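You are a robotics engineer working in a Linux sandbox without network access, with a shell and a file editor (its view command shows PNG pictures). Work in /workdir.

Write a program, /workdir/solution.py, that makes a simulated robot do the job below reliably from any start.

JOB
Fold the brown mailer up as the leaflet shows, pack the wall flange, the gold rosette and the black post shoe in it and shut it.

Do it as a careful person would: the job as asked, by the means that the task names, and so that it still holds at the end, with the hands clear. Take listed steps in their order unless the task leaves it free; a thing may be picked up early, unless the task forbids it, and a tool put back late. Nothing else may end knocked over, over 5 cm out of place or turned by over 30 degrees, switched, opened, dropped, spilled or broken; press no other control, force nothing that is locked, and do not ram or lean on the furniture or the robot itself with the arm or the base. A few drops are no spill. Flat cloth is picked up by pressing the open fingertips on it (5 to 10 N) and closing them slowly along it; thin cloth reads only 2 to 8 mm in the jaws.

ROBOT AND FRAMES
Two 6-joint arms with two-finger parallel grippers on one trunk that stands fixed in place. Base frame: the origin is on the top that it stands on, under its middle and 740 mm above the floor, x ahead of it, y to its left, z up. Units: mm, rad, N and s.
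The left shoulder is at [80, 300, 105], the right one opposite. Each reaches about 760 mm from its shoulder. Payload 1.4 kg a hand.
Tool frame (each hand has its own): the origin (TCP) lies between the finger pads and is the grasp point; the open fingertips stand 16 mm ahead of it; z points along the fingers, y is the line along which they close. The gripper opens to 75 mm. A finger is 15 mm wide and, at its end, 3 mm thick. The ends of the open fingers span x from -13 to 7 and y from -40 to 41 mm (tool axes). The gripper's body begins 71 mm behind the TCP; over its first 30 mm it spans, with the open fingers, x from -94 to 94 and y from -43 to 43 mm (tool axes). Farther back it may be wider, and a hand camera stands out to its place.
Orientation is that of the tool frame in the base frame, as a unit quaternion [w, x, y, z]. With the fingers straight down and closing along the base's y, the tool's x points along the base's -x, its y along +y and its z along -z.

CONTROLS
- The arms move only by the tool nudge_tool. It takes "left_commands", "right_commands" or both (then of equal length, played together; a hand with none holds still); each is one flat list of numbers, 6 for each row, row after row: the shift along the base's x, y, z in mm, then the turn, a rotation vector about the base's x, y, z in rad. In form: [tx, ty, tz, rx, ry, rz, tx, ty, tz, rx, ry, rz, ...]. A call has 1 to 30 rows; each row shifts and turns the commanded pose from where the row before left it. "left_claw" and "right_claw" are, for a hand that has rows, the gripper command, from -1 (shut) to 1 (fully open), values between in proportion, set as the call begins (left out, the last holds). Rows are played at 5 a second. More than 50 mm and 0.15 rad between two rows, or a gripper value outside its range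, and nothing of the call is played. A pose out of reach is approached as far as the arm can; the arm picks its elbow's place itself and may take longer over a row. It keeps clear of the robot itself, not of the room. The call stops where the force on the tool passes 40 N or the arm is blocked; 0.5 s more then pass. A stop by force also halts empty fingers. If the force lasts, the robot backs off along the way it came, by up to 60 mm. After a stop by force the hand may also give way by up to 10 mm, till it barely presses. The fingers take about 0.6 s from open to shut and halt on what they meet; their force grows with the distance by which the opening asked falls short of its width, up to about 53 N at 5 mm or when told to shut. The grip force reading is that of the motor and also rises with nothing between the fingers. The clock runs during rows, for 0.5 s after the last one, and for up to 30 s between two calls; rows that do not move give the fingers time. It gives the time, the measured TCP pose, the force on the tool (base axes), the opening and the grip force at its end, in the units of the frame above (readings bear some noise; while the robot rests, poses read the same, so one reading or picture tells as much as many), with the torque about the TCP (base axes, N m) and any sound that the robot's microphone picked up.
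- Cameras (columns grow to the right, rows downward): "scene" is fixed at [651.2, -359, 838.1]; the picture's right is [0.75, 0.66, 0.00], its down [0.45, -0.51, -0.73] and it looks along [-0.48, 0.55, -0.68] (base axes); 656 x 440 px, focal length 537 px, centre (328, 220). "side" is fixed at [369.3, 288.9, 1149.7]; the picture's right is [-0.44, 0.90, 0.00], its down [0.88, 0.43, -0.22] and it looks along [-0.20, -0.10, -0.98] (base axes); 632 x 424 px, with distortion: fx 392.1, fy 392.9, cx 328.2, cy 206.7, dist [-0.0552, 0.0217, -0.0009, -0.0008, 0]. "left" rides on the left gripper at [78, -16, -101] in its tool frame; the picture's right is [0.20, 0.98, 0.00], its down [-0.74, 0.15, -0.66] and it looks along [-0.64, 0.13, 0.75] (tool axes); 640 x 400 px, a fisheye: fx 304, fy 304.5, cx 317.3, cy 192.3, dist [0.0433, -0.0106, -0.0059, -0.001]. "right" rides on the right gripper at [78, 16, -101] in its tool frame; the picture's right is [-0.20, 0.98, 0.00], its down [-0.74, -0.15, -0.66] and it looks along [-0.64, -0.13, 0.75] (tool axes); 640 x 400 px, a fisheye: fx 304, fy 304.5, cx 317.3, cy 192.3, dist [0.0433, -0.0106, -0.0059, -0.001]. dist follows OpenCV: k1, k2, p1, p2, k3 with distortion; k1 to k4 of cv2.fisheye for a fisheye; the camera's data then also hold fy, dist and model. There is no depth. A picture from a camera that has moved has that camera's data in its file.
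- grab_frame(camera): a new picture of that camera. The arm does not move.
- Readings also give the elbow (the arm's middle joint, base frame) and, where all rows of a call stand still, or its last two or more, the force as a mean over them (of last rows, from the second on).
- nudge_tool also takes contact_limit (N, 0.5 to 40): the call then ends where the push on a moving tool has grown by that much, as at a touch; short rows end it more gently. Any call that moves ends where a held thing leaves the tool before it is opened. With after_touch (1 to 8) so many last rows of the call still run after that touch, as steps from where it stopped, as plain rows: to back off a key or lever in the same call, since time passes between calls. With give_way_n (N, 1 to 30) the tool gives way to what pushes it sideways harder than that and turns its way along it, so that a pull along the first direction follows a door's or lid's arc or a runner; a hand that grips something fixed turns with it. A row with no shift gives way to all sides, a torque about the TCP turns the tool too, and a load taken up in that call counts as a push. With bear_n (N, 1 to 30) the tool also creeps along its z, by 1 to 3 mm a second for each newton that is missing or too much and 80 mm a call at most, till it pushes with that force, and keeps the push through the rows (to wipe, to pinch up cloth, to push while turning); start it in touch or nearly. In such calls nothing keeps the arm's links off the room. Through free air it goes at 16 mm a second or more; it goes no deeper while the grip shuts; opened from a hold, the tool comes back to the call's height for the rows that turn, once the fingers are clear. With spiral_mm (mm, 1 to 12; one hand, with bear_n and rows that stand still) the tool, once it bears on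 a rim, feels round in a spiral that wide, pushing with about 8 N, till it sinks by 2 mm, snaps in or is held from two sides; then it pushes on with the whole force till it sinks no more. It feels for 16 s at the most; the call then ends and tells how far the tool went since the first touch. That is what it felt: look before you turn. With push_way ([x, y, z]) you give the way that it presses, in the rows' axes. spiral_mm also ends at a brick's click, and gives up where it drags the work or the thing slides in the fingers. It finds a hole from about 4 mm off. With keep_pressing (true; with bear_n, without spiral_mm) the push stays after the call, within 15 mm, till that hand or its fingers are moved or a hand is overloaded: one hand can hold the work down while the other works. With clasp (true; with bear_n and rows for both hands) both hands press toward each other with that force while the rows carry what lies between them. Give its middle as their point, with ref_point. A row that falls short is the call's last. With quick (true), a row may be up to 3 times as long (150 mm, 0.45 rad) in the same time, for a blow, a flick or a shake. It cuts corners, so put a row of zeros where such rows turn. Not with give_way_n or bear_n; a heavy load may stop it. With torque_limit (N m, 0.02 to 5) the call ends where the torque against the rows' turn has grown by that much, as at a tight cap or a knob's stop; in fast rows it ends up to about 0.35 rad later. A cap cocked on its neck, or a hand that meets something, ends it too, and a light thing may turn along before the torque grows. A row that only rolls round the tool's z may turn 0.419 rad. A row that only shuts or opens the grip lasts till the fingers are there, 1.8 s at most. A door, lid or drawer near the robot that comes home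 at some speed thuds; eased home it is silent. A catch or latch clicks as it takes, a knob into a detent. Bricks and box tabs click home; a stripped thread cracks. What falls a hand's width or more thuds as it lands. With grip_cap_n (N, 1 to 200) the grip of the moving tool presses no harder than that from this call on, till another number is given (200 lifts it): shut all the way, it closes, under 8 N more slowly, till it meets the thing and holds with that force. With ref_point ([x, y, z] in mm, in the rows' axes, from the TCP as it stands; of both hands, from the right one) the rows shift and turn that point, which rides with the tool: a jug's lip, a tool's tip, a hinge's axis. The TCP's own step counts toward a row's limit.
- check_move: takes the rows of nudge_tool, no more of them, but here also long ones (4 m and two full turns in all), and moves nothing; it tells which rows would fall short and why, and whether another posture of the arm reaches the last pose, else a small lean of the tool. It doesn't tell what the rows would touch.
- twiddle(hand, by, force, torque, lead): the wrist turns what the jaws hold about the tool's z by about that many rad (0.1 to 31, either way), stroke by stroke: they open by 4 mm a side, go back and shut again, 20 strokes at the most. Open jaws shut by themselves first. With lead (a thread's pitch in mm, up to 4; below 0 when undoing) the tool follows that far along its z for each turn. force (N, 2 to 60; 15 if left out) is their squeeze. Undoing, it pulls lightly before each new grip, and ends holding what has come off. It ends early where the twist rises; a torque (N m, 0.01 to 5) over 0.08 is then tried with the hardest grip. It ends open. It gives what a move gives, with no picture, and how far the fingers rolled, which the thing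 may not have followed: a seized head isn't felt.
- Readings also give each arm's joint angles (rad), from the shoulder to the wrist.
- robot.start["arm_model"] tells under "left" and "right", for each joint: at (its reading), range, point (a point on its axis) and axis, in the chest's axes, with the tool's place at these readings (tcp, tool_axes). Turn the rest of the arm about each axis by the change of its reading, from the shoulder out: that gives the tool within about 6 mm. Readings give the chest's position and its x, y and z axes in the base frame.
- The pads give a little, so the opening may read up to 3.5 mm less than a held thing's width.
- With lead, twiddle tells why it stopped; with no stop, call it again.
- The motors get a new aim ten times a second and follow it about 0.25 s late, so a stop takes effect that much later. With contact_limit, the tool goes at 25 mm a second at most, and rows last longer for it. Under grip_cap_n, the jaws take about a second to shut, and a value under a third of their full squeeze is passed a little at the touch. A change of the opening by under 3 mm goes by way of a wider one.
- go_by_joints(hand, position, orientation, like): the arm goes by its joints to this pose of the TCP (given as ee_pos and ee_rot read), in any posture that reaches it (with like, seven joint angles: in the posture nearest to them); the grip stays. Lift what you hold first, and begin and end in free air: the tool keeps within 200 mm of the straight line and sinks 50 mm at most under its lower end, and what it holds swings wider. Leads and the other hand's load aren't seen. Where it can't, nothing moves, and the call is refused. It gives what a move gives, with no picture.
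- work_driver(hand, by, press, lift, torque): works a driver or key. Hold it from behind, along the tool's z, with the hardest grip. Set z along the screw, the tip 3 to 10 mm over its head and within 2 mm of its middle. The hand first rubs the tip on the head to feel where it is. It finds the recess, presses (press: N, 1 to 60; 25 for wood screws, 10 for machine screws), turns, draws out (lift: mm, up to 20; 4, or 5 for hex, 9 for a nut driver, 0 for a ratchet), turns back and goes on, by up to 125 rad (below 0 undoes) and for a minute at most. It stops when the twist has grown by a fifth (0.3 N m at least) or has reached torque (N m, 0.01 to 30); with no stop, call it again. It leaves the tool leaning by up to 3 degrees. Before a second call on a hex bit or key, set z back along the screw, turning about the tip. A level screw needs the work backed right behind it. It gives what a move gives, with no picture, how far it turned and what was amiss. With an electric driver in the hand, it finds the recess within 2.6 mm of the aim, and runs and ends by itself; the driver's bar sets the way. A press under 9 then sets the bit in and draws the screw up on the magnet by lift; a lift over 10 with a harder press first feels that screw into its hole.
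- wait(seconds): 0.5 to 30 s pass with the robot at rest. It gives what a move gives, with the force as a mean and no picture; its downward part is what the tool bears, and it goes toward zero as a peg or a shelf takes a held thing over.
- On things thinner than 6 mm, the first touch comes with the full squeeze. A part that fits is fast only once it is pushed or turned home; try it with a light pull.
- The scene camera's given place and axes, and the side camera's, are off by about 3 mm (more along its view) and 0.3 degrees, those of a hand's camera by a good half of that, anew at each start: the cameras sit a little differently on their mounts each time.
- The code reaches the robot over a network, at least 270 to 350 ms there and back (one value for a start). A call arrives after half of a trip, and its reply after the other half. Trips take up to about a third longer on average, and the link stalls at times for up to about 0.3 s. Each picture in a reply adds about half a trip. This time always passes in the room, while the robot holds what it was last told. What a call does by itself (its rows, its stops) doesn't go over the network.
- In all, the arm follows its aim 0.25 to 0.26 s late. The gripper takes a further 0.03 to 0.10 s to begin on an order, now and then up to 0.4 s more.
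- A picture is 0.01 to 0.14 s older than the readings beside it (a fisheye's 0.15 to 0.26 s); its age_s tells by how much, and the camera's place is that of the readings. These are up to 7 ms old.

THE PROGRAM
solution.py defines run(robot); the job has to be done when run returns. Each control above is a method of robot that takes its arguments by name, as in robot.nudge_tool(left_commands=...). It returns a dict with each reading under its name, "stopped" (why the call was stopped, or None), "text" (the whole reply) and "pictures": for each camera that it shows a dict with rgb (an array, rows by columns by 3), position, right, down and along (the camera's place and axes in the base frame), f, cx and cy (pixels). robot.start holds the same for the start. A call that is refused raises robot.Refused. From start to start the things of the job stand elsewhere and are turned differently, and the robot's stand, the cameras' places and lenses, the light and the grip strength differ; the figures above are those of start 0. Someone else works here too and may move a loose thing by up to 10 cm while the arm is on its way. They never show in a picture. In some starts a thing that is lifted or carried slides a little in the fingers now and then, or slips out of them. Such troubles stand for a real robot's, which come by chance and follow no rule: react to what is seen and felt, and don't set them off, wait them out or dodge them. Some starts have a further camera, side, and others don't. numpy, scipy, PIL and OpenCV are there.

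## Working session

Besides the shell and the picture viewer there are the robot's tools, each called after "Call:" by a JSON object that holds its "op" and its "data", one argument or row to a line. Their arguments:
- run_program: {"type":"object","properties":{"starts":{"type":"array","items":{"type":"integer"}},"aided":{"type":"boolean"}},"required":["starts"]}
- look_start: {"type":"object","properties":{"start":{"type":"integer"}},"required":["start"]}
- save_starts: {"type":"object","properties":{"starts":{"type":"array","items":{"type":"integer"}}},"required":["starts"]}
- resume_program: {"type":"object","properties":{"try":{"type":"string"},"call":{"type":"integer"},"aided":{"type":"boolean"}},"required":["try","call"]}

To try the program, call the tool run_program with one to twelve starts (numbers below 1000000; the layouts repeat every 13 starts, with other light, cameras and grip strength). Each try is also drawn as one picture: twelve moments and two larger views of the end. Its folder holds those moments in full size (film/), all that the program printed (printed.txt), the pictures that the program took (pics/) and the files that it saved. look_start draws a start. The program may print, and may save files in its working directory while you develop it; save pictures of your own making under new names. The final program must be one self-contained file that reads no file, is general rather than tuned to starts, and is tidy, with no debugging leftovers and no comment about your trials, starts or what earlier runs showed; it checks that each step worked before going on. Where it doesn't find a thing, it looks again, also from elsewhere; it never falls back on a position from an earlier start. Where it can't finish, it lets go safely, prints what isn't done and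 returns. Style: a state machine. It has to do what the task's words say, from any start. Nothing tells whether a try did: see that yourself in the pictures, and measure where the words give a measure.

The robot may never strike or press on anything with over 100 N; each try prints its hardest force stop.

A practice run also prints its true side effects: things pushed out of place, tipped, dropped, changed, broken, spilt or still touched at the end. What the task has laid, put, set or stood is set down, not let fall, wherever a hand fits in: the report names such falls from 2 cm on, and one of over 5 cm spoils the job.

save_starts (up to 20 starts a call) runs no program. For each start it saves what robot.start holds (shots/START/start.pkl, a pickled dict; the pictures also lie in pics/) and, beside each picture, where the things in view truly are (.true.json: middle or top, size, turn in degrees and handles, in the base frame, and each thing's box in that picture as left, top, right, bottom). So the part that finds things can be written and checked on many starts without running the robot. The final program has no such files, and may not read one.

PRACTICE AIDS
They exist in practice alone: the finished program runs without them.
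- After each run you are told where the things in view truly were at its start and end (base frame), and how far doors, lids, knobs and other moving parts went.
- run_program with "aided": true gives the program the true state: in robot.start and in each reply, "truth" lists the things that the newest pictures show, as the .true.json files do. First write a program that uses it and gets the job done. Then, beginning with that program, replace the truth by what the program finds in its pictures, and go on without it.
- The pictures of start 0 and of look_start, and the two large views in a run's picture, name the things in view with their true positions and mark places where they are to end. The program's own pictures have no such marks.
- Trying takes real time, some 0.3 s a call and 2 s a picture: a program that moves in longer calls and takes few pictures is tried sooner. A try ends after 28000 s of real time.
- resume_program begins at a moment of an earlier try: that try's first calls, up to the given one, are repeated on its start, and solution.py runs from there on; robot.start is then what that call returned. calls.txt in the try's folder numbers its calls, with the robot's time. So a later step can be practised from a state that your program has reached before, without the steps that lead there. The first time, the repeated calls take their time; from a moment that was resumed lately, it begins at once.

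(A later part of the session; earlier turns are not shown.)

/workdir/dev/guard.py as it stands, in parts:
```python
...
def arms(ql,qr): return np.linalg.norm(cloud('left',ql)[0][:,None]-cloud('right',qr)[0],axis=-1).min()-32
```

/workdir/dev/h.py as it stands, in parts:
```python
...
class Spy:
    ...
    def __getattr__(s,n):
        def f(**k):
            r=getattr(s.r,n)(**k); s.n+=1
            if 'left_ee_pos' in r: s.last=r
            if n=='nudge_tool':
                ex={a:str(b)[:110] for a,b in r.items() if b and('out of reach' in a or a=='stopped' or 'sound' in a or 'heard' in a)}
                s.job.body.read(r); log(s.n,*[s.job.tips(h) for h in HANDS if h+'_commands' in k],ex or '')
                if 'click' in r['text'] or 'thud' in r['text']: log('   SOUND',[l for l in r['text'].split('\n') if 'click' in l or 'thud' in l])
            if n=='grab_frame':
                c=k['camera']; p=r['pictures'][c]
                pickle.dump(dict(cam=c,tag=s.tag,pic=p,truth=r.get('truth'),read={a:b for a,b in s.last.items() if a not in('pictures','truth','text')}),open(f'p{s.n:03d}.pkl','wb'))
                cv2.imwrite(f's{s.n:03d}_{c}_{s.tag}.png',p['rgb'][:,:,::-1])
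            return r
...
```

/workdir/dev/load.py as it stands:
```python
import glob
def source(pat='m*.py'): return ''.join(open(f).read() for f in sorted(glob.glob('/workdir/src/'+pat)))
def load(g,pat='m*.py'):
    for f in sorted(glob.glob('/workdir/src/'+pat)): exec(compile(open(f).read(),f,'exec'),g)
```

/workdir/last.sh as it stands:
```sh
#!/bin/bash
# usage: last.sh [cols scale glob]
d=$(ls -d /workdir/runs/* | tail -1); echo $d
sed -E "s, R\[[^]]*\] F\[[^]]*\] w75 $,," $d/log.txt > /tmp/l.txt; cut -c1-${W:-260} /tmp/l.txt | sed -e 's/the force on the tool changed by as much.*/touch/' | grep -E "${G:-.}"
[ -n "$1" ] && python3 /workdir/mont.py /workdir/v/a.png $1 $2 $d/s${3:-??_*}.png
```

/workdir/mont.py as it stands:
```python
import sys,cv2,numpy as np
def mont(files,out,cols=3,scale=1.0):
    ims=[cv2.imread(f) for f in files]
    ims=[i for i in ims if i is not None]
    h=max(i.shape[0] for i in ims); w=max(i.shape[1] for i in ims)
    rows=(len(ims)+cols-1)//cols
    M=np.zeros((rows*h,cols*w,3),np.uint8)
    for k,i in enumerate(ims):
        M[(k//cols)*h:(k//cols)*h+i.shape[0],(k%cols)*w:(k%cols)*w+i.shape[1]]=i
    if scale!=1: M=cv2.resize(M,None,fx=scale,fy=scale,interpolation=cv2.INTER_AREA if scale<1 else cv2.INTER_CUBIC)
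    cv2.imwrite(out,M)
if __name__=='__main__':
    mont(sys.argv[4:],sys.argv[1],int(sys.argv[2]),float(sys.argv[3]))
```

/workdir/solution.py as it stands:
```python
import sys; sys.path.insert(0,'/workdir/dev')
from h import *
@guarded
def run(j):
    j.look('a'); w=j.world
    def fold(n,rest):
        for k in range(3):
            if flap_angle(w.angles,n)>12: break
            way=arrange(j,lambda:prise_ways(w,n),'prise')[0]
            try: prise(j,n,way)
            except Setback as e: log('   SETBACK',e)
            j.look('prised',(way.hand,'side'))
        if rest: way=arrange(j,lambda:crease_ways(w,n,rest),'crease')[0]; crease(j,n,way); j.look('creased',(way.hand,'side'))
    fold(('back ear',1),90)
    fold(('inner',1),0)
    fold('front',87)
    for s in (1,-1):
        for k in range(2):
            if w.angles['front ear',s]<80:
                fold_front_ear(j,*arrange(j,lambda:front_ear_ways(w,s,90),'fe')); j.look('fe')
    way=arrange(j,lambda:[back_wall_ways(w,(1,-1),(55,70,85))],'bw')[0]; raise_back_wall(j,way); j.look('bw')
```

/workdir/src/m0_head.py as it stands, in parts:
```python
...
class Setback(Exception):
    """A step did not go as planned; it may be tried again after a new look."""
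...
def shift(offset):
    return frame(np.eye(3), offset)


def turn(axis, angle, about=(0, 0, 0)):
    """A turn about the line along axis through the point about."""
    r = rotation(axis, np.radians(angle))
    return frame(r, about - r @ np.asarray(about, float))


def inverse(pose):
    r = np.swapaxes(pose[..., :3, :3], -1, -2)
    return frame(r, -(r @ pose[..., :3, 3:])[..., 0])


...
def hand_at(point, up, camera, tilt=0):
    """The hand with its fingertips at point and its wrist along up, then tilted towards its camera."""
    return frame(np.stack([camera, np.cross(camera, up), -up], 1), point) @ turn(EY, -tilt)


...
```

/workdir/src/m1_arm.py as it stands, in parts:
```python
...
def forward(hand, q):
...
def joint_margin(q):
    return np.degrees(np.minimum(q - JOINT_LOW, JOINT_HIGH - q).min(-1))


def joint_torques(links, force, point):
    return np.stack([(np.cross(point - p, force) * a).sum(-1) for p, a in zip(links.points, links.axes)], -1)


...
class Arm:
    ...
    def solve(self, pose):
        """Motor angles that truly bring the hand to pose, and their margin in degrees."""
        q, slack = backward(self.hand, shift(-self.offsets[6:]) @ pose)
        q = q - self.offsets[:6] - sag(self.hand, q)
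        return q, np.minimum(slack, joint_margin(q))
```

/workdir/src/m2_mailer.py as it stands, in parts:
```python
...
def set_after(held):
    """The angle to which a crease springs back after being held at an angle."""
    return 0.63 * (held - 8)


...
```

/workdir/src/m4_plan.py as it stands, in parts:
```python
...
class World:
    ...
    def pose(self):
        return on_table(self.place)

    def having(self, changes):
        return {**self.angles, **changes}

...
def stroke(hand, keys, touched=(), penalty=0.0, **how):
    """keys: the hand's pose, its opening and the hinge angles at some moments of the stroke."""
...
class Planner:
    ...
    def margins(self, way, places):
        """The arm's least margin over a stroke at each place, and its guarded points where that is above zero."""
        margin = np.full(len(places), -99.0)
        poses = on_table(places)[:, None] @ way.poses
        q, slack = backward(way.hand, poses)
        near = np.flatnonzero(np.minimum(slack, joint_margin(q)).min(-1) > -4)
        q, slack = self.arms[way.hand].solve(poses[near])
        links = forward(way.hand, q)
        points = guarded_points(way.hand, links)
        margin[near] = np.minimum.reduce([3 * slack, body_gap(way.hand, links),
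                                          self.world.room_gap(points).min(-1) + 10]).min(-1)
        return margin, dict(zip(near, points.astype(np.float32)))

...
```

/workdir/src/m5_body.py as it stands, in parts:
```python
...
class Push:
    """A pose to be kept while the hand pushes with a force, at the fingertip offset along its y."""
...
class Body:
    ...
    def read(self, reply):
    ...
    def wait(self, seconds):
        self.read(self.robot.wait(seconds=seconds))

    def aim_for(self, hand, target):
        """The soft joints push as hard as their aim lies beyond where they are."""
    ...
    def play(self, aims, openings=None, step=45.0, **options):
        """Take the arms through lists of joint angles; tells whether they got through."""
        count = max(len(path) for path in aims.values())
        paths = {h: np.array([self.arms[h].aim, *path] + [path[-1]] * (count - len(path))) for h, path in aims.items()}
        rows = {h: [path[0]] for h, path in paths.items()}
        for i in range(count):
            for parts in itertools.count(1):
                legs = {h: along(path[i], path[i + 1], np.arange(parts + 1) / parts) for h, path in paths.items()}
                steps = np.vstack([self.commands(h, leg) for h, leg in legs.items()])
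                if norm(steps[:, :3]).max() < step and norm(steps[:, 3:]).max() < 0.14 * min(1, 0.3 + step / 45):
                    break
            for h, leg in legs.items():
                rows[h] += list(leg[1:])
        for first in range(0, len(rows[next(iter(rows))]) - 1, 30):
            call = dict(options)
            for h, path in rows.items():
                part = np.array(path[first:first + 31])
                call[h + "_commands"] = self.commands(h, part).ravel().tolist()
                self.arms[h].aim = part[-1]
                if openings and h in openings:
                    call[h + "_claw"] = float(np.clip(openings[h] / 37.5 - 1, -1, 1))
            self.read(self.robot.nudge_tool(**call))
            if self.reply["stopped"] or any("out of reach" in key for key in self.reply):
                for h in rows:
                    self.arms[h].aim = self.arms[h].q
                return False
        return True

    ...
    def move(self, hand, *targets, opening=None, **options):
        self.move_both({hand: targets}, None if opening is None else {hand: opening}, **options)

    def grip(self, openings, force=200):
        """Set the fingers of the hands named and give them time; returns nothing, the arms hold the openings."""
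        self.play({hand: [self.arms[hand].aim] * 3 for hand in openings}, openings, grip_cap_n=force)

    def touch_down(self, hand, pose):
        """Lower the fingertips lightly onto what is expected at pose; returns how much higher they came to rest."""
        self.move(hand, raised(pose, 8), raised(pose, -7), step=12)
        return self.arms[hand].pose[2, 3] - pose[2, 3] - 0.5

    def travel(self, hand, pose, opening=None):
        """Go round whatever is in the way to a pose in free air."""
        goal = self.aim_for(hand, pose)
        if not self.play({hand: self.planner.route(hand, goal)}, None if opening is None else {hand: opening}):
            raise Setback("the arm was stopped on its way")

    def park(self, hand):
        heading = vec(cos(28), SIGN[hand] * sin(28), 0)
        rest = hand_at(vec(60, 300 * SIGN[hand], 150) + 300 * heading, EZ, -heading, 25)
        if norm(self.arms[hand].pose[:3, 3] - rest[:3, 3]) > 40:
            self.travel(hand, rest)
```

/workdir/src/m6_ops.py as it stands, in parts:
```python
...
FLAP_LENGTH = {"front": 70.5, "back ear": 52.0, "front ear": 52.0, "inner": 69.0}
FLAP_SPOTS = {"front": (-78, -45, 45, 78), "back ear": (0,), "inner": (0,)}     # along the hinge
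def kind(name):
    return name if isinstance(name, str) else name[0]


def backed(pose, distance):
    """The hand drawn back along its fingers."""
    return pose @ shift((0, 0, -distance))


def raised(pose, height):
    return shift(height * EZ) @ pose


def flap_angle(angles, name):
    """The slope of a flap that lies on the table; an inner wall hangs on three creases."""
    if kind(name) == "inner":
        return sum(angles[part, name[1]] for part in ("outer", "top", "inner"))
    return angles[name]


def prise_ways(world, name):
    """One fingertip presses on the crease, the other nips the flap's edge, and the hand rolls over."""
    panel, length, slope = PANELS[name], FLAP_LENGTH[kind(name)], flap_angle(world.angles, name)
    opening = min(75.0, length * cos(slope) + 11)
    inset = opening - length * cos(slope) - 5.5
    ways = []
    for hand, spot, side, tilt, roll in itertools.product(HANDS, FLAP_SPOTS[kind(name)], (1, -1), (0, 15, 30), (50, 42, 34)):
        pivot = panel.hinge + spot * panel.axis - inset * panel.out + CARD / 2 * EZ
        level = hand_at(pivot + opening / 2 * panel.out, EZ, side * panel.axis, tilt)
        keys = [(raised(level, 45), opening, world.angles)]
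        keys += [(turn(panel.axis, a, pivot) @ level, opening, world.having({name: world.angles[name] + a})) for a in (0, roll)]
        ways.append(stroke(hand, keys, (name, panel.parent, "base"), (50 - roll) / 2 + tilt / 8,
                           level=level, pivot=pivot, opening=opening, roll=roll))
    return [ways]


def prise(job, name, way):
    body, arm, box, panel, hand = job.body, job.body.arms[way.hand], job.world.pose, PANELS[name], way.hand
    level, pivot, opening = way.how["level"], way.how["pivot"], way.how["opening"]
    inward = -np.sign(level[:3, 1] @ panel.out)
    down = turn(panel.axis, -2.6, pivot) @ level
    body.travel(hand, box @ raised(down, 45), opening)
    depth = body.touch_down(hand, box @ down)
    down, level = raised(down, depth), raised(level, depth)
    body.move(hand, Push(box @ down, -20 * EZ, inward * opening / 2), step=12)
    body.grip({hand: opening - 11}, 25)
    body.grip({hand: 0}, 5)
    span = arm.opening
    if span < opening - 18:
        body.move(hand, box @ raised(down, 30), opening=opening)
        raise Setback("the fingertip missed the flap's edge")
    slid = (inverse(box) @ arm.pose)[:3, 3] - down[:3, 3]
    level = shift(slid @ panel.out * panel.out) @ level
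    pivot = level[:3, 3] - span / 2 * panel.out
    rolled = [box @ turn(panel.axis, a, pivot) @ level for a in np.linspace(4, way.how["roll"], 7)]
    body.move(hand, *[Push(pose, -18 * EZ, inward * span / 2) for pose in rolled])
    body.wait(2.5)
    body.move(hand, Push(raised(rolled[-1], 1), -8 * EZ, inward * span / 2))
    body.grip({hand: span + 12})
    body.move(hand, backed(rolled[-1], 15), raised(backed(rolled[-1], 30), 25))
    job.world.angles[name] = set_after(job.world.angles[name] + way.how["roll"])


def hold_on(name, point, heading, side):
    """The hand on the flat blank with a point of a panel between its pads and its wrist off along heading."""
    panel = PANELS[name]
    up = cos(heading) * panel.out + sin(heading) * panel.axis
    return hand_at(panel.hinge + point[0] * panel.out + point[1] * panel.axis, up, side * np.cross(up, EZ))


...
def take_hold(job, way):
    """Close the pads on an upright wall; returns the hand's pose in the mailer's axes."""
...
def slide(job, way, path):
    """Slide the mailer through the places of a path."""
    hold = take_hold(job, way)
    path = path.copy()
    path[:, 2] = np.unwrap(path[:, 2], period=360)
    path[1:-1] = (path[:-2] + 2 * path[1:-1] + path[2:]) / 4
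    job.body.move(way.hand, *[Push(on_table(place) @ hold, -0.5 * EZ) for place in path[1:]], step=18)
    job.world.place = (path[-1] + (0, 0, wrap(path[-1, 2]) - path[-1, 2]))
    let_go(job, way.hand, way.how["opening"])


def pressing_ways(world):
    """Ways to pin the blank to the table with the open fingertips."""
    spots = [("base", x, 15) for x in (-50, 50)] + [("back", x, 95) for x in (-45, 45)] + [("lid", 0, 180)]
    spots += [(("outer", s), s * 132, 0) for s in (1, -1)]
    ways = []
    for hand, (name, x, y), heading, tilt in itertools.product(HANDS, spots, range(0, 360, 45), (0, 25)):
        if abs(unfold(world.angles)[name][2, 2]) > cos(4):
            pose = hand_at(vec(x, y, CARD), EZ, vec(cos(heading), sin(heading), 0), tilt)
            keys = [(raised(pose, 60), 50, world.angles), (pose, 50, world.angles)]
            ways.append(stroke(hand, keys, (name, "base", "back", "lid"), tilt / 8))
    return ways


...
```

```bash
cd /workdir; ./last.sh 4 0.5 '*side*'
```

```text
/workdir/runs/031_start12
   STATE 2 a [133. -84. -97.] tilt 0  LBe=88 Li=20
   WAY prise [20.1] [('right', 17.7, {'opening': 63.0, 'roll': 42.0}, array([121.,  86.,   3.]))] 0.0s
3 R (86,85,49.7)(149,86,46.2) up(0.05,-0.27,0.96) F(-1,-1,1) w63.2 
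4 R (88,87,3.8)(151,87,0.6) up(0.05,-0.26,0.96) F(-1,-2,11) w63.0 
5 R (92,85,1.9)(155,85,0.0) up(0.03,-0.26,0.97) F(-6,2,14) w62.8 
6 R (99,84,0.6)(152,84,-0.7) up(0.02,-0.26,0.97) F(-2,1,16) w52.9 
7 R (99,84,0.6)(152,84,-0.7) up(0.02,-0.26,0.97) F(-2,1,16) w52.9 
8 R (93,86,2.2)(123,86,26.4) up(-0.61,-0.24,0.75) F(-3,-1,14) w38.6 
10 R (100,89,5.9)(100,89,5.9) up(-0.58,-0.25,0.77) F(-2,0,-0) w0.0 
11 R (96,87,2.8)(143,88,46.3) up(-0.65,-0.26,0.71) F(1,-0,8) w64.2 
12 R (70,85,41.9)(119,85,84.3) up(-0.63,-0.27,0.73) F(1,0,-0) w64.7 
   STATE 14 prised [134. -86. -97.] tilt 0  RBe=13 LBe=88 Li=20?
   MOVE crease here [0.] to [116. 145. 251.] 22.6 0s
   leg left ('back ear', -1) 8 [134. -86. -97.] [116. 145. 251.]
15 L (-176,143,89.2)(-152,146,91.1) up(-0.07,-0.08,0.99) F(-2,-3,-1) w24.2 {'left hand out of reach, approached as far as the arm can': 'row 10 (row 10: the arm would meet the other arm; short by 4.0 mm and 0.0 rad)'}
STOP Setback('the arm was stopped on its way') [('h.py', 68), ('solution.py', 14), ('solution.py', 13), ('h.py', 79), ('m6_ops.py', 217), ('m6_ops.py', 203), ('m5_body.py', 103)]
   STATE 17 stop [134. -86. -97.] tilt 0  RBe=13 LBe=88 Li=20
```

```bash
cd /workdir; python3 - <<'E'
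s=open('src/m6_ops.py').read()
a=s.index('def prise(job'); b=s.index('def hold_on')
s=s[:a]+'''def prise(job, name, way):
    body, arm, box, panel, hand = job.body, job.body.arms[way.hand], job.world.pose, PANELS[name], way.hand
    level, pivot, opening, span = (way.how[key] for key in ("level", "pivot", "opening", "span"))
    inward = -np.sign(level[:3, 1] @ panel.out)
    pull = -box[:3, :3] @ panel.out
    down = turn(panel.axis, -np.degrees(CARD / opening), pivot) @ level
    body.travel(hand, box @ raised(down, 45), opening)
    down = raised(down, body.touch_down(hand, box @ down) - 1)
    body.move(hand, Push(box @ down, -25 * EZ, 0.55 * inward * opening), step=12)
    down = shift((span - opening) / 2 * panel.out) @ down
    body.move(hand, *[Push(box @ down, 2 * pull - 25 * EZ, 0.55 * inward * span)] * 4, opening=span - 2, grip_cap_n=25)
    body.grip({hand: 0}, 8)
    if arm.opening < span - 12:
        body.move(hand, box @ down, box @ raised(down, 30), opening=opening)
        raise Setback("the fingertip missed the flap's edge")
    span, level = arm.opening, shift((inverse(box) @ arm.pose)[:3, 3] - level[:3, 3]) @ level
    pivot = level[:3, 3] - span / 2 * panel.out
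    rolled = [box @ turn(panel.axis, a, pivot) @ level for a in np.linspace(0, way.how["roll"], 12)]
    body.move(hand, *[Push(pose, 2 * pull - 25 * EZ, inward * span / 2) for pose in rolled])
    body.wait(2.5)
    body.move(hand, Push(raised(rolled[-1], 1), -10 * EZ, inward * span / 2))
    body.grip({hand: span + 12})
    body.move(hand, backed(rolled[-1], 15), raised(backed(rolled[-1], 30), 25))
    job.world.angles[name] = set_after(job.world.angles[name] + way.how["roll"])


'''+s[b:]
s=s.replace('''    opening = min(75.0, length * cos(slope) + 11)
    inset = opening - length * cos(slope) - 5.5
''','''    opening = min(75.0, length * cos(slope) + 11)
    inset = max(opening - length * cos(slope) - 6, 1)
''').replace("level=level, pivot=pivot, opening=opening, roll=roll))","level=level, pivot=pivot, opening=opening, span=length * cos(slope) + inset - 1, roll=roll))")
s=s.replace('''    hold = take_hold(job, way)
    path''','''    job.body.park(OTHER[way.hand])
    hold = take_hold(job, way)
    path''')
open('src/m6_ops.py','w').write(s)
E
```

```text
(no output)
```

Call:
{"op": "resume_program", "data": {
  "try": "029_start12",
  "call": 39,
  "aided": true
}}

```text
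start 12: the program ran to its end; ended at 167 s after 44 calls; force stops 1, the hardest at 46 N; side effects: none; picture: runs/032_start12/film.png
truly, at the start (base frame, mm): brown mailer middle [132.0, -75.0, 2.0], turned -97.0 degrees; wall flange middle [171.0, -455.0, 24.0], turned -122.0 degrees; brown mailer inside top [136.0, -76.0, 3.0], turned -97.0 degrees; gold rosette middle [243.0, -500.0, 24.0], turned -122.0 degrees; black post shoe middle [315.0, -545.0, 23.0], turned -122.0 degrees; order board middle [243.0, -500.0, 8.0], turned -122.0 degrees; brown mailer left lid wing middle [326.0, 16.0, 2.0], turned to 0.0 degrees (shut 90.0, open 0.0); brown mailer left inner wall middle [157.0, 134.0, 2.0], turned to 0.0 degrees (shut 90.0, open 0.0); brown mailer left back ear middle [236.0, 33.0, 2.0], turned to 0.0 degrees (shut 90.0, open 0.0); brown mailer left wall top middle [152.0, 96.0, 2.0], turned to 0.0 degrees (shut 90.0, open 0.0); brown mailer left outer wall middle [148.0, 58.0, 2.0], turned to -0.0 degrees (shut 90.0, open 0.0); brown mailer right inner wall middle [108.0, -285.0, 2.0], turned to 0.0 degrees (shut 90.0, open 0.0); brown mailer right wall top middle [112.0, -247.0, 2.0], turned to 0.0 degrees (shut 90.0, open 0.0); brown mailer lid middle [314.0, -97.0, 2.0], turned to -0.0 degrees (shut 90.0, open 0.0); brown mailer tuck flap middle [400.0, -107.0, 2.0], turned to -0.0 degrees (shut 90.0, open 0.0); leaflet middle [540.0, -106.0, 133.0], turned -89.0 degrees
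truly, at the end (base frame, mm): brown mailer middle [127.0, 137.0, 2.0], turned -110.0 degrees; wall flange middle [171.0, -455.0, 24.0], turned -122.0 degrees; brown mailer inside top [131.0, 136.0, 3.0], turned -110.0 degrees; gold rosette middle [243.0, -500.0, 24.0], turned -122.0 degrees; black post shoe middle [315.0, -545.0, 23.0], turned -122.0 degrees; brown mailer right back ear middle [171.0, -7.0, 5.0], turned to 8.2 degrees (shut 90.0, open 0.0); brown mailer right outer wall middle [81.0, 12.0, 2.0], turned to 0.0 degrees (shut 90.0, open 0.0); brown mailer right wall top middle [67.0, -25.0, 2.0], turned to 0.2 degrees (shut 90.0, open 0.0); brown mailer right lid wing middle [259.0, -32.0, 2.0], turned to 0.5 degrees (shut 90.0, open 0.0); brown mailer right inner wall middle [54.0, -61.0, 2.0], turned to -0.0 degrees (shut 90.0, open 0.0); brown mailer back wall middle [214.0, 105.0, 2.0], turned to 0.1 degrees (shut 90.0, open 0.0); brown mailer lid middle [298.0, 74.0, 2.0], turned to -0.1 degrees (shut 90.0, open 0.0); order board middle [243.0, -500.0, 8.0], turned -122.0 degrees; brown mailer right front ear middle [1.0, 56.0, 2.0], turned to 0.6 degrees (shut 90.0, open 0.0); brown mailer left back ear middle [246.0, 196.0, 27.0], turned to 87.0 degrees (shut 90.0, open 0.0); brown mailer front wall middle [41.0, 169.0, 2.0], turned to 0.0 degrees (shut 90.0, open 0.0)
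truly, parts that move: brown mailer left lid wing turns from 90 (shut) to 0 (open) degrees: 0 at the start, 0 to 0.1 on the way, 0.1 at the end; brown mailer left inner wall turns from 90 (shut) to 0 (open) degrees: 0 at the start, 0 to 19.5 on the way, 19.5 at the end; brown mailer left back ear turns from 90 (shut) to 0 (open) degrees: 0 at the start, 0 to 88.1 on the way, 87 at the end; brown mailer left wall top turns from 90 (shut) to 0 (open) degrees: 0 at the start, -0.6 to 0 on the way, -0.6 at the end; brown mailer left outer wall turns from 90 (shut) to 0 (open) degrees: -0 at the start, -0 to 0.1 on the way, 0.1 at the end; brown mailer right inner wall turns from 90 (shut) to 0 (open) degrees: 0 at the start, 0 to 0 on the way, -0 at the end; brown mailer right wall top turns from 90 (shut) to 0 (open) degrees: 0 at the start, 0 to 0.5 on the way, 0.2 at the end; brown mailer lid turns from 90 (shut) to 0 (open) degrees: -0 at the start, -0.4 to 0.1 on the way, -0.1 at the end
```

```bash
cd /workdir; ./last.sh 4 0.5 '*side*'
```

```text
/workdir/runs/032_start12
   STATE 2 a [133. -84. -97.] tilt 0  LBe=88 Li=20
   WAY prise [20.1] [('right', 17.7, {'opening': 63.0, 'span': 56.0, 'roll': 42.0}, array([121.5,  86. ,   3. ]))] 0.1s
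3 R (87,87,49.7)(150,87,46.2) up(0.05,-0.27,0.96) F(-1,1,1) w62.7 
4 R (89,87,4.0)(151,87,0.8) up(0.05,-0.27,0.96) F(1,-1,8) w62.7 
5 R (95,83,-1.1)(157,83,-2.4) up(0.02,-0.25,0.97) F(-7,1,17) w62.5 
6 R (96,83,-0.2)(152,83,-1.4) up(0.02,-0.25,0.97) F(2,2,21) w55.6 
7 R (96,83,-0.2)(152,83,-1.4) up(0.02,-0.25,0.97) F(3,3,21) w55.6 
8 R (89,84,1.6)(116,84,22.5) up(-0.59,-0.25,0.76) F(1,2,23) w34.1 
10 R (94,86,4.7)(94,86,4.7) up(-0.57,-0.26,0.78) F(-1,1,4) w0.0 
11 R (92,86,2.8)(142,86,48.5) up(-0.65,-0.27,0.71) F(-1,1,14) w67.6 
12 R (67,81,40.0)(119,81,84.5) up(-0.63,-0.28,0.73) F(-3,1,-0) w68.1 
   STATE 14 prised [133. -86. -97.] tilt 0  RBe=11 LBe=88 Li=20?
   WAY prise [20.1] [('right', 17.7, {'opening': 62.0, 'span': 55.0, 'roll': 42.0}, array([121.,  86.,   3.]))] 0.1s
15 R (87,88,50.9)(149,89,47.7) up(0.05,-0.27,0.96) F(-1,-1,-0) w62.1 
16 R (88,89,4.2)(150,89,0.9) up(0.05,-0.27,0.96) F(0,-1,10) w62.1 
17 R (94,85,-0.1)(156,85,-1.7) up(0.03,-0.26,0.97) F(-6,0,18) w61.6 {'right hand out of reach, approached as far as the arm can': "row 6 (row 6: the arm would meet the robot's body; short by 5.0 mm and 0.017 rad)"}
   SETBACK a move was stopped
   STATE 19 prised [133. -86. -97.] tilt 0  RBe=11 LBe=88 Li=20?
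   WAY prise [20.1] [('right', 17.7, {'opening': 62.0, 'span': 55.0, 'roll': 42.0}, array([121.,  86.,   3.]))] 0.1s
20 R (129,39,21.9)(191,40,28.1) up(-0.10,-0.09,0.99) F(1,-1,-1) w61.8 
21 R (130,39,-1.7)(191,41,4.8) up(-0.10,-0.08,0.99) F(4,-0,38) w61.1 
22 R (131,35,3.5)(192,38,10.0) up(-0.10,-0.06,0.99) F(0,-0,2) w62.1 {'stopped': 'stopped in row 2 (right hand): the force on the tool passed its limit at 46 N (the readings are from after the', 'right hand out of reach, approached as far as the arm can': "row 
   SETBACK a move was stopped
   STATE 24 prised [ 121.  -95. -100.] tilt 0  RBe=8 LBe=88 Li=20?
   MOVE crease here [0.] to [121. 136. 248.] 22.5 1s
   leg left ('back ear', -1) 8 [ 121.  -95. -100.] [121. 136. 248.]
25 R (275,272,145.1)(334,253,145.1) up(-0.14,-0.41,0.90) F(-1,-2,-1) w62.1 
26 L (-109,85,73.5)(-85,84,74.4) up(-0.04,-0.00,1.00) F(-3,-2,-2) w24.1 
27 L (-107,86,30.4)(-83,86,31.3) up(-0.04,-0.00,1.00) F(0,0,0) w24.1 
28 L (-97,85,28.5)(-94,85,28.6) up(-0.04,-0.00,1.00) F(-1,-0,-1) w2.8 
29 L (-97,86,28.5)(-94,86,28.6) up(-0.04,-0.00,1.00) F(-1,-0,-0) w2.5 
30 L (-303,65,27.8)(-301,65,27.9) up(-0.05,0.00,1.00) F(1,3,2) w2.5 
31 L (-107,86,26.7)(-83,86,27.6) up(-0.04,-0.00,1.00) F(-1,1,0) w24.2 
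32 L (-109,84,68.8)(-84,84,69.7) up(-0.04,0.00,1.00) F(0,-0,-3) w24.2 
33 L (-364,65,148.9)(-348,84,149.0) up(0.31,-0.27,0.91) F(-1,1,-0) w24.2 
   STATE 35 moved [ 126.  130. -111.] tilt 0  RBe=8? LBe=87 Li=20
   WAY crease [22.5] [('left', 20.1, {'opening': 24.0, 'approach': 45.0, 'rest': 90.0}, array([100.4,  85.9,  27.1]))] 0.0s
36 L (133,85,61.7)(161,85,55.8) up(0.20,0.00,0.98) F(-2,-2,-1) w29.2 
37 L (127,84,13.5)(156,84,7.6) up(0.20,0.00,0.98) F(-0,-0,1) w29.2 
38 L (140,85,8.6)(140,85,8.6) up(0.20,-0.01,0.98) F(-0,-1,0) w0.0 
39 L (105,84,29.1)(105,84,29.1) up(0.20,-0.00,0.98) F(4,1,0) w0.0 
40 L (104,84,29.0)(104,84,29.0) up(0.20,0.00,0.98) F(2,1,-0) w0.0 
41 L (91,84,31.8)(117,84,26.4) up(0.20,0.00,0.98) F(1,0,0) w26.2 
42 L (98,83,71.9)(123,83,66.4) up(0.21,0.00,0.98) F(-1,-1,-1) w26.2 
STOP Setback('the flap is not between the pads') [('h.py', 68), ('solution.py', 14), ('solution.py', 13), ('m6_ops.py', 159), ('m6_ops.py', 126)]
   STATE 44 stop [ 127.  137. -110.] tilt 0  RBe=8 LBe=87 Li=20?
```

```bash
cd /workdir; python3 - <<'E'
s=open('src/m6_ops.py').read()
a=s.index('def prise_ways'); b=s.index('def hold_on')
s=s[:a]+'''def prise_ways(world, name):
    """One fingertip presses on the crease, the other nips the flap's edge, and the hand rolls over."""
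    panel, span = PANELS[name], FLAP_LENGTH[kind(name)] * cos(flap_angle(world.angles, name))
    opening = min(75.0, span + 10)
    inset = max(opening - span - 5, 1)
    ways = []
    for hand, spot, side, tilt, roll in itertools.product(HANDS, FLAP_SPOTS[kind(name)], (1, -1), (0, 15, 30), (50, 42, 34)):
        pivot = panel.hinge + spot * panel.axis - inset * panel.out + CARD / 2 * EZ
        level = hand_at(pivot + opening / 2 * panel.out, EZ, side * panel.axis, tilt)
        keys = [(raised(level, 45), opening, world.angles)]
        keys += [(turn(panel.axis, a, pivot) @ level, opening, world.having({name: world.angles[name] + a})) for a in (0, roll)]
        ways.append(stroke(hand, keys, (name, panel.parent, "base"), (50 - roll) / 2 + tilt / 8, press=(0, 25, 25),
                           name=name, level=level, pivot=pivot, opening=opening, span=span, roll=roll))
    return [ways]


def prise(job, way):
    name, level, pivot, opening, span = (way.how[key] for key in ("name", "level", "pivot", "opening", "span"))
    body, arm, box, panel, hand = job.body, job.body.arms[way.hand], job.world.pose, PANELS[name], way.hand
    inward = -np.sign(level[:3, 1] @ panel.out)
    force = -25 * EZ - 2 * box[:3, :3] @ panel.out
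    down = turn(panel.axis, -1.3, pivot) @ level
    body.travel(hand, box @ raised(down, 45), opening)
    down = raised(down, body.touch_down(hand, box @ down))
    body.move(hand, Push(box @ down, force, inward * opening / 2), step=12)
    down = shift((span / 2 - 2 - (down[:3, 3] - panel.hinge) @ panel.out) * panel.out) @ down
    body.move(hand, *[Push(box @ down, force, inward * span / 2)] * 4, opening=span - 4, grip_cap_n=25)
    body.grip({hand: 0}, 7)
    if arm.opening < span - 12:
        body.move(hand, box @ down, box @ raised(down, 30), opening=opening)
        raise Setback("the fingertip missed the flap's edge")
    pivot = down[:3, 3] - span / 2 * panel.out
    rolled = [box @ turn(panel.axis, a, pivot) @ down for a in np.linspace(2, way.how["roll"] + 2, 12)]
    body.move(hand, *[Push(pose, force, inward * span / 2) for pose in rolled])
    body.wait(2.5)
    body.move(hand, Push(rolled[-1], -8 * EZ, inward * span / 2))
    body.grip({hand: span + 10})
    body.move(hand, backed(rolled[-1], 15), raised(backed(rolled[-1], 30), 25))
    job.world.angles[name] = set_after(job.world.angles[name] + way.how["roll"])


'''+s[b:]
s=s.replace('''"back", "lid"), tilt / 8))''','''"back", "lid"), tilt / 8, press=(0, 18)))''')
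open('src/m6_ops.py','w').write(s)
s=open('src/m4_plan.py').read()
s=s.replace('''        q, slack = self.arms[way.hand].solve(poses[near])
        links = forward(way.hand, q)
''','''        q, slack = self.arms[way.hand].solve(poses[near])
        links = forward(way.hand, q)
        if "press" in way.how:
            q = q + joint_torques(links, -np.outer(way.how["press"], EZ), links.pose[..., :3, 3]) / STIFFNESS
            links, slack = forward(way.hand, q), np.minimum(slack, joint_margin(q))
''')
open('src/m4_plan.py','w').write(s)
s=open('src/m5_body.py').read()
s=s.replace('''            if self.reply["stopped"] or any("out of reach" in key for key in self.reply):
                for h in rows:
                    self.arms[h].aim = self.arms[h].q
                return False
''','''            if self.reply["stopped"]:
                for h in rows:
                    self.arms[h].aim = self.arms[h].q
                return False
            if any("out of reach" in key for key in self.reply):
                return False
''')
s=s.replace('''        goal = self.aim_for(hand, pose)
''','''        arm, goal = self.arms[hand], self.aim_for(hand, pose)
        if np.abs(arm.aim - arm.q).max() > 0.025:       # a move fell short, and the aim with it
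            arm.aim = arm.q
''')
open('src/m5_body.py','w').write(s)
s=open('dev/h.py').read()
s=s.replace("str(b)[:110]","str(b)[:200]")
open('dev/h.py','w').write(s)
E
sed -i 's/prise(j,n,way)/prise(j,way)/' solution.py
```

```text
(no output)
```

Call:
{"op": "resume_program", "data": {
  "try": "029_start12",
  "call": 39,
  "aided": true
}}

```text
start 12: the program ran to its end; ended at 308 s after 97 calls; force stops 0; side effects: none; picture: runs/033_start12/film.png
truly, at the start (base frame, mm): brown mailer middle [132.0, -75.0, 2.0], turned -97.0 degrees; wall flange middle [171.0, -455.0, 24.0], turned -122.0 degrees; brown mailer inside top [136.0, -76.0, 3.0], turned -97.0 degrees; gold rosette middle [243.0, -500.0, 24.0], turned -122.0 degrees; black post shoe middle [315.0, -545.0, 23.0], turned -122.0 degrees; order board middle [243.0, -500.0, 8.0], turned -122.0 degrees; brown mailer left lid wing middle [326.0, 16.0, 2.0], turned to 0.0 degrees (shut 90.0, open 0.0); brown mailer left inner wall middle [157.0, 134.0, 2.0], turned to 0.0 degrees (shut 90.0, open 0.0); brown mailer left back ear middle [236.0, 33.0, 2.0], turned to 0.0 degrees (shut 90.0, open 0.0); brown mailer left wall top middle [152.0, 96.0, 2.0], turned to 0.0 degrees (shut 90.0, open 0.0); brown mailer left outer wall middle [148.0, 58.0, 2.0], turned to -0.0 degrees (shut 90.0, open 0.0); brown mailer right inner wall middle [108.0, -285.0, 2.0], turned to 0.0 degrees (shut 90.0, open 0.0); brown mailer right wall top middle [112.0, -247.0, 2.0], turned to 0.0 degrees (shut 90.0, open 0.0); brown mailer lid middle [314.0, -97.0, 2.0], turned to -0.0 degrees (shut 90.0, open 0.0); brown mailer tuck flap middle [400.0, -107.0, 2.0], turned to -0.0 degrees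 (shut 90.0, open 0.0); leaflet middle [540.0, -106.0, 133.0], turned -89.0 degrees
truly, at the end (base frame, mm): brown mailer middle [175.0, 217.0, 2.0], turned -43.0 degrees; wall flange middle [171.0, -455.0, 24.0], turned -122.0 degrees; brown mailer inside top [178.0, 220.0, 3.0], turned -43.0 degrees; gold rosette middle [243.0, -500.0, 24.0], turned -122.0 degrees; black post shoe middle [315.0, -545.0, 23.0], turned -122.0 degrees; brown mailer right front ear middle [204.0, 70.0, 14.0], turned to 0.4 degrees (shut 90.0, open 0.0); brown mailer front wall middle [115.0, 151.0, 14.0], turned to 21.5 degrees (shut 90.0, open 0.0); brown mailer right outer wall middle [274.0, 126.0, 2.0], turned to 0.0 degrees (shut 90.0, open 0.0); brown mailer right wall top middle [302.0, 100.0, 2.0], turned to -0.3 degrees (shut 90.0, open 0.0); order board middle [243.0, -500.0, 8.0], turned -122.0 degrees; brown mailer right inner wall middle [330.0, 74.0, 2.0], turned to 0.5 degrees (shut 90.0, open 0.0); brown mailer left front ear middle [27.0, 233.0, 14.0], turned to 0.3 degrees (shut 90.0, open 0.0); brown mailer right back ear middle [307.0, 218.0, 27.0], turned to 87.3 degrees (shut 90.0, open 0.0); brown mailer back wall middle [237.0, 284.0, 2.0], turned to -0.0 degrees (shut 90.0, open 0.0); brown mailer left outer wall middle [76.0, 307.0, 2.0], turned to 0.1 degrees (shut 90.0, open 0.0); brown mailer left wall top middle [48.0, 334.0, 2.0], turned to -0.6 degrees (shut 90.0, open 0.0)
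truly, parts that move: brown mailer left lid wing turns from 90 (shut) to 0 (open) degrees: 0 at the start, 0 to 0.1 on the way, 0.1 at the end; brown mailer left inner wall turns from 90 (shut) to 0 (open) degrees: 0 at the start, 0 to 19.5 on the way, 19.4 at the end; brown mailer left back ear turns from 90 (shut) to 0 (open) degrees: 0 at the start, 0 to 88.1 on the way, 86.9 at the end; brown mailer left wall top turns from 90 (shut) to 0 (open) degrees: 0 at the start, -0.6 to 0 on the way, -0.6 at the end; brown mailer left outer wall turns from 90 (shut) to 0 (open) degrees: -0 at the start, -0 to 0.2 on the way, 0.1 at the end; brown mailer right inner wall turns from 90 (shut) to 0 (open) degrees: 0 at the start, 0 to 1.3 on the way, 0.5 at the end; brown mailer right wall top turns from 90 (shut) to 0 (open) degrees: 0 at the start, -0.6 to 0.3 on the way, -0.3 at the end; brown mailer lid turns from 90 (shut) to 0 (open) degrees: -0 at the start, -0.8 to 0.1 on the way, 0 at the end
```

```bash
cd /workdir; ./last.sh 4 0.5 '*side*'
```

```text
/workdir/runs/033_start12
   STATE 2 a [133. -84. -97.] tilt 0  LBe=88 Li=20
   WAY prise [19.4] [('right', 17.0, {'opening': 62.0, 'span': 52.0, 'roll': 34.0}, array([121.,  86.,   3.]))] 0.1s
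3 R (88,87,49.2)(150,87,47.6) up(0.03,-0.01,1.00) F(-1,2,1) w62.2 
4 R (90,87,0.9)(152,87,-0.9) up(0.03,-0.01,1.00) F(0,-0,4) w62.2 
5 R (91,87,-1.0)(152,87,-2.0) up(0.02,-0.01,1.00) F(1,-0,20) w61.5 
6 R (91,87,-0.1)(147,87,-1.6) up(0.03,-0.01,1.00) F(4,1,22) w56.3 
7 R (91,87,-0.3)(147,87,-1.7) up(0.02,-0.01,1.00) F(4,1,23) w56.4 
8 R (85,87,-0.4)(131,86,29.1) up(-0.55,0.01,0.84) F(5,-0,24) w54.2 
10 R (99,93,3.7)(105,92,7.8) up(-0.53,-0.02,0.85) F(2,-2,1) w7.8 
11 R (95,92,1.6)(145,92,38.2) up(-0.59,-0.02,0.80) F(1,1,8) w61.5 
12 R (72,89,45.9)(123,90,81.3) up(-0.57,-0.01,0.82) F(1,-0,-1) w61.8 
   STATE 14 prised [134. -84. -97.] tilt 0  RBe=15 LBe=88 Li=20?
   MOVE crease here [0.] to [116. 147. 251.] 22.5 1s
   leg left ('back ear', -1) 8 [134. -84. -97.] [116. 147. 251.]
15 R (303,243,150.5)(361,221,150.7) up(-0.15,-0.39,0.91) F(0,-1,-1) w61.8 
16 L (-109,85,73.9)(-85,85,74.9) up(-0.04,-0.01,1.00) F(-3,-2,-0) w23.3 
17 L (-107,85,30.2)(-84,85,31.1) up(-0.04,-0.01,1.00) F(0,0,1) w23.3 
18 L (-97,85,28.3)(-94,85,28.4) up(-0.03,-0.01,1.00) F(-0,-1,0) w2.5 
19 L (-97,85,28.3)(-94,85,28.4) up(-0.03,-0.01,1.00) F(1,0,0) w2.3 
20 L (-302,59,28.5)(-299,58,28.6) up(-0.05,-0.01,1.00) F(1,2,1) w2.3 
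21 L (-106,88,27.7)(-82,88,28.7) up(-0.04,-0.02,1.00) F(-1,1,0) w24.2 
22 L (-109,86,70.0)(-85,86,70.9) up(-0.04,-0.02,1.00) F(0,-0,-2) w24.2 
23 L (-351,93,150.6)(-334,111,150.5) up(0.31,-0.29,0.91) F(-2,0,1) w24.2 
   STATE 25 moved [ 118.  141. -108.] tilt 0  RBe=15? LBe=87 Li=20
   WAY crease [22.6] [('left', 20.1, {'opening': 24.0, 'approach': 45.0, 'rest': 90.0}, array([100.4,  85.8,  27.2]))] 0.0s
26 L (123,84,63.4)(159,84,56.0) up(0.20,-0.01,0.98) F(-3,-1,-2) w36.2 
27 L (118,83,15.5)(153,83,8.2) up(0.20,-0.01,0.98) F(3,0,-0) w36.2 
28 L (128,85,15.1)(142,85,12.1) up(0.20,-0.02,0.98) F(1,1,3) w15.1 
29 L (97,85,39.4)(102,85,38.4) up(0.22,-0.01,0.98) F(-2,-1,3) w4.7 
30 L (93,84,42.7)(96,84,42.1) up(0.23,-0.02,0.97) F(1,2,10) w2.7 
31 L (58,84,21.2)(59,84,22.8) up(-0.85,-0.02,0.52) F(-2,2,4) w1.8 
33 L (96,84,47.4)(98,84,47.4) up(-0.00,-0.03,1.00) F(-2,-2,0) w1.8 
34 L (84,84,46.4)(109,83,46.3) up(0.00,-0.03,1.00) F(0,-0,1) w25.5 
35 L (83,83,89.2)(108,82,89.2) up(0.00,-0.02,1.00) F(-1,-0,-1) w25.5 
   STATE 37 creased [ 120.  148. -108.] tilt 0  RBe=88 LBe=87 Li=20?
   MOVE prise here [3.] to [156. 181. -48.] 18.2 1s
   leg left ('back ear', 1) 6 [ 120.  148. -108.] [156. 181. -48.]
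38 L (85,85,74.8)(108,85,74.0) up(0.04,-0.00,1.00) F(-1,-0,-1) w23.8 
39 L (85,84,30.5)(109,84,29.7) up(0.03,-0.00,1.00) F(-0,0,0) w23.8 
40 L (94,85,28.6)(96,85,28.5) up(0.04,-0.00,1.00) F(-0,1,1) w2.6 
41 L (94,84,28.6)(96,84,28.5) up(0.04,-0.00,1.00) F(0,0,0) w2.1 
42 L (-68,145,26.7)(-67,147,26.6) up(0.04,0.04,1.00) F(0,-1,0) w2.1 
43 L (80,84,27.1)(105,84,26.0) up(0.05,-0.01,1.00) F(1,-0,0) w24.3 
44 L (82,82,70.1)(106,82,68.9) up(0.05,-0.02,1.00) F(-0,-0,-1) w24.3 
45 L (-94,300,145.8)(-70,294,145.5) up(-0.09,-0.41,0.91) F(-0,-1,-2) w24.3 
   STATE 47 moved [154. 184. -48.] tilt 0  RBe=88 LBe=87 Li=19
   WAY prise [18.1] [('left', 15.9, {'opening': 75.0, 'span': 69.0, 'roll': 50.0}, array([212.5,   0. ,   3. ]))] 0.1s
48 L (251,1,46.8)(176,1,48.6) up(0.02,0.01,1.00) F(-2,-0,-0) w75.1 
49 L (251,0,-0.3)(175,0,1.3) up(0.02,0.01,1.00) F(2,-0,3) w75.1 
50 L (249,-2,-3.1)(174,-2,-1.2) up(0.03,0.02,1.00) F(2,-0,24) w74.9 
51 L (244,-2,-3.6)(173,-2,-1.9) up(0.03,0.02,1.00) F(3,-0,24) w70.4 
52 L (245,-2,-2.7)(175,-2,-1.3) up(0.02,0.02,1.00) F(2,-1,24) w70.0 
53 L (187,-3,12.4)(181,-3,6.2) up(-0.73,0.03,0.69) F(-1,1,-0) w8.6 {'stopped': 'stopped in row 12 (left hand): the arm was blocked (hand on something outside); the commanded pose is now the measured one'}
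   SETBACK a move was stopped
   STATE 55 prised [155. 183. -48.] tilt 0  RBe=88 Ri=1 LBe=87 Li=19?
   WAY prise [18.1] [('left', 15.9, {'opening': 75.0, 'span': 69.0, 'roll': 50.0}, array([212.5,   0. ,   3. ]))] 0.1s
56 L (237,-0,33.9)(162,-0,39.7) up(0.08,0.00,1.00) F(-3,0,-1) w74.9 
57 L (238,0,0.1)(163,-0,5.3) up(0.07,-0.01,1.00) F(-0,-2,13) w74.4 
58 L (235,-2,-5.3)(161,-3,0.6) up(0.08,0.00,1.00) F(-4,-1,26) w74.8 
59 L (234,-2,-5.3)(169,-3,-1.8) up(0.05,-0.00,1.00) F(-2,-1,25) w64.5 
60 L (231,-2,-3.5)(190,-3,-2.8) up(0.02,-0.00,1.00) F(-1,-1,27) w41.6 
61 L (231,4,14.5)(157,3,21.1) up(0.09,-0.01,1.00) F(0,-0,-2) w74.5 
   SETBACK the fingertip missed the flap's edge
   STATE 63 prised [159. 177. -48.] tilt 0  RBe=87 LBe=87? Li=19?
   WAY prise [18.3] [('left', 15.9, {'opening': 75.0, 'span': 69.0, 'roll': 50.0}, array([212.5,   0. ,   3. ]))] 0.1s
64 L (251,-1,48.1)(176,-1,48.9) up(0.01,0.01,1.00) F(-2,1,-1) w74.5 
65 L (253,-2,3.1)(179,-2,3.6) up(0.01,0.01,1.00) F(1,-0,1) w74.5 
66 L (252,-6,-2.4)(177,-6,-0.7) up(0.02,0.02,1.00) F(3,-1,20) w74.4 
67 L (245,-6,-1.6)(177,-6,-0.7) up(0.01,0.02,1.00) F(2,1,21) w67.3 
68 L (244,-6,-1.6)(177,-6,-0.7) up(0.01,0.02,1.00) F(2,-0,21) w66.9 
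69 L (177,-6,7.9)(177,-6,7.9) up(-0.71,0.03,0.70) F(-1,0,0) w0.1 {'stopped': 'stopped in row 12 (left hand): the arm was blocked (hand on something outside); the commanded pose is now the measured one'}
   SETBACK a move was stopped
   STATE 71 prised [155. 183. -48.] tilt 0  RBe=87 Ri=1 LBe=87 Li=19?
   WAY prise [24.8] [('left', 21.9, {'opening': 75.0, 'span': 70.5, 'roll': 50.0}, array([ 78., -93.,   3.]))] 0.2s
72 L (65,-58,34.5)(65,-133,37.4) up(-0.02,0.04,1.00) F(-2,1,-1) w74.8 
73 L (65,-58,2.6)(65,-133,5.7) up(-0.02,0.04,1.00) F(-1,-0,18) w74.9 
74 L (62,-58,-1.4)(62,-133,1.3) up(-0.00,0.04,1.00) F(-2,-1,34) w74.8 
75 L (62,-58,-1.4)(62,-125,0.5) up(0.00,0.03,1.00) F(0,-2,33) w66.6 
76 L (62,-63,-1.4)(62,-102,-1.0) up(0.00,0.01,1.00) F(2,5,33) w39.1 
77 L (63,-57,18.1)(62,-132,22.0) up(0.01,0.05,1.00) F(-1,-0,-1) w74.8 
   SETBACK the fingertip missed the flap's edge
   STATE 79 prised [154. 185. -49.] tilt 0  RBe=87 LBe=87 Li=19?
   WAY prise [24.7] [('left', 21.9, {'opening': 75.0, 'span': 70.5, 'roll': 50.0}, array([ 78., -93.,   3.]))] 0.2s
80 L (81,-54,51.9)(81,-129,50.0) up(-0.02,-0.02,1.00) F(-4,2,-1) w74.8 
81 L (81,-55,3.1)(81,-130,1.1) up(-0.02,-0.03,1.00) F(1,-2,4) w74.8 
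82 L (81,-56,2.1)(81,-131,0.5) up(-0.02,-0.02,1.00) F(0,-2,23) w74.9 
83 L (81,-56,2.1)(81,-128,0.5) up(-0.02,-0.02,1.00) F(0,-5,23) w72.1 
84 L (81,-56,2.0)(81,-128,1.0) up(-0.02,-0.01,1.00) F(-1,-2,23) w72.8 
85 L (79,-52,-0.3)(79,-95,47.6) up(-0.01,0.75,0.66) F(0,-4,20) w63.9 
87 L (79,-63,8.9)(79,-63,9.1) up(-0.01,0.71,0.70) F(1,1,1) w0.3 
88 L (81,-53,2.0)(81,-100,59.8) up(-0.03,0.78,0.63) F(-0,-1,6) w74.3 
89 L (79,-29,45.6)(80,-76,103.4) up(-0.02,0.77,0.63) F(-2,-1,-1) w74.8 
   STATE 91 prised [155. 185. -49.] tilt 0  front=20 RBe=87 LBe=87 Li=19?
   MOVE crease here [3.] to [155. 185. -49.] 3.0 0s
   WAY crease [3.] [('left', 2.2, {'opening': 24.0, 'approach': 45.0, 'rest': 87.0}, array([ 78. , -64.4,  38.7]))] 0.0s
92 L (73,-80,66.3)(73,-131,54.9) up(-0.27,-0.21,0.94) F(0,-0,1) w52.8 
93 L (80,-74,19.8)(81,-126,8.6) up(-0.28,-0.20,0.94) F(0,-1,0) w52.8 
94 L (82,-85,20.6)(81,-114,14.0) up(-0.29,-0.21,0.93) F(-1,-1,6) w30.3 
95 L (80,-67,40.5)(80,-68,40.3) up(-0.28,-0.21,0.94) F(3,-2,0) w0.9 {'stopped': 'stopped in row 8 (left hand): the held thing left the tool; the commanded pose is now the measured one'}
STOP Setback('a move was stopped') [('h.py', 68), ('solution.py', 16), ('solution.py', 13), ('m6_ops.py', 158), ('m6_ops.py', 120), ('m5_body.py', 90), ('m5_body.py', 87)]
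   STATE 97 stop [175. 217. -43.] tilt 0  front=22 RBe=87 LBe=87 Li=19?
```

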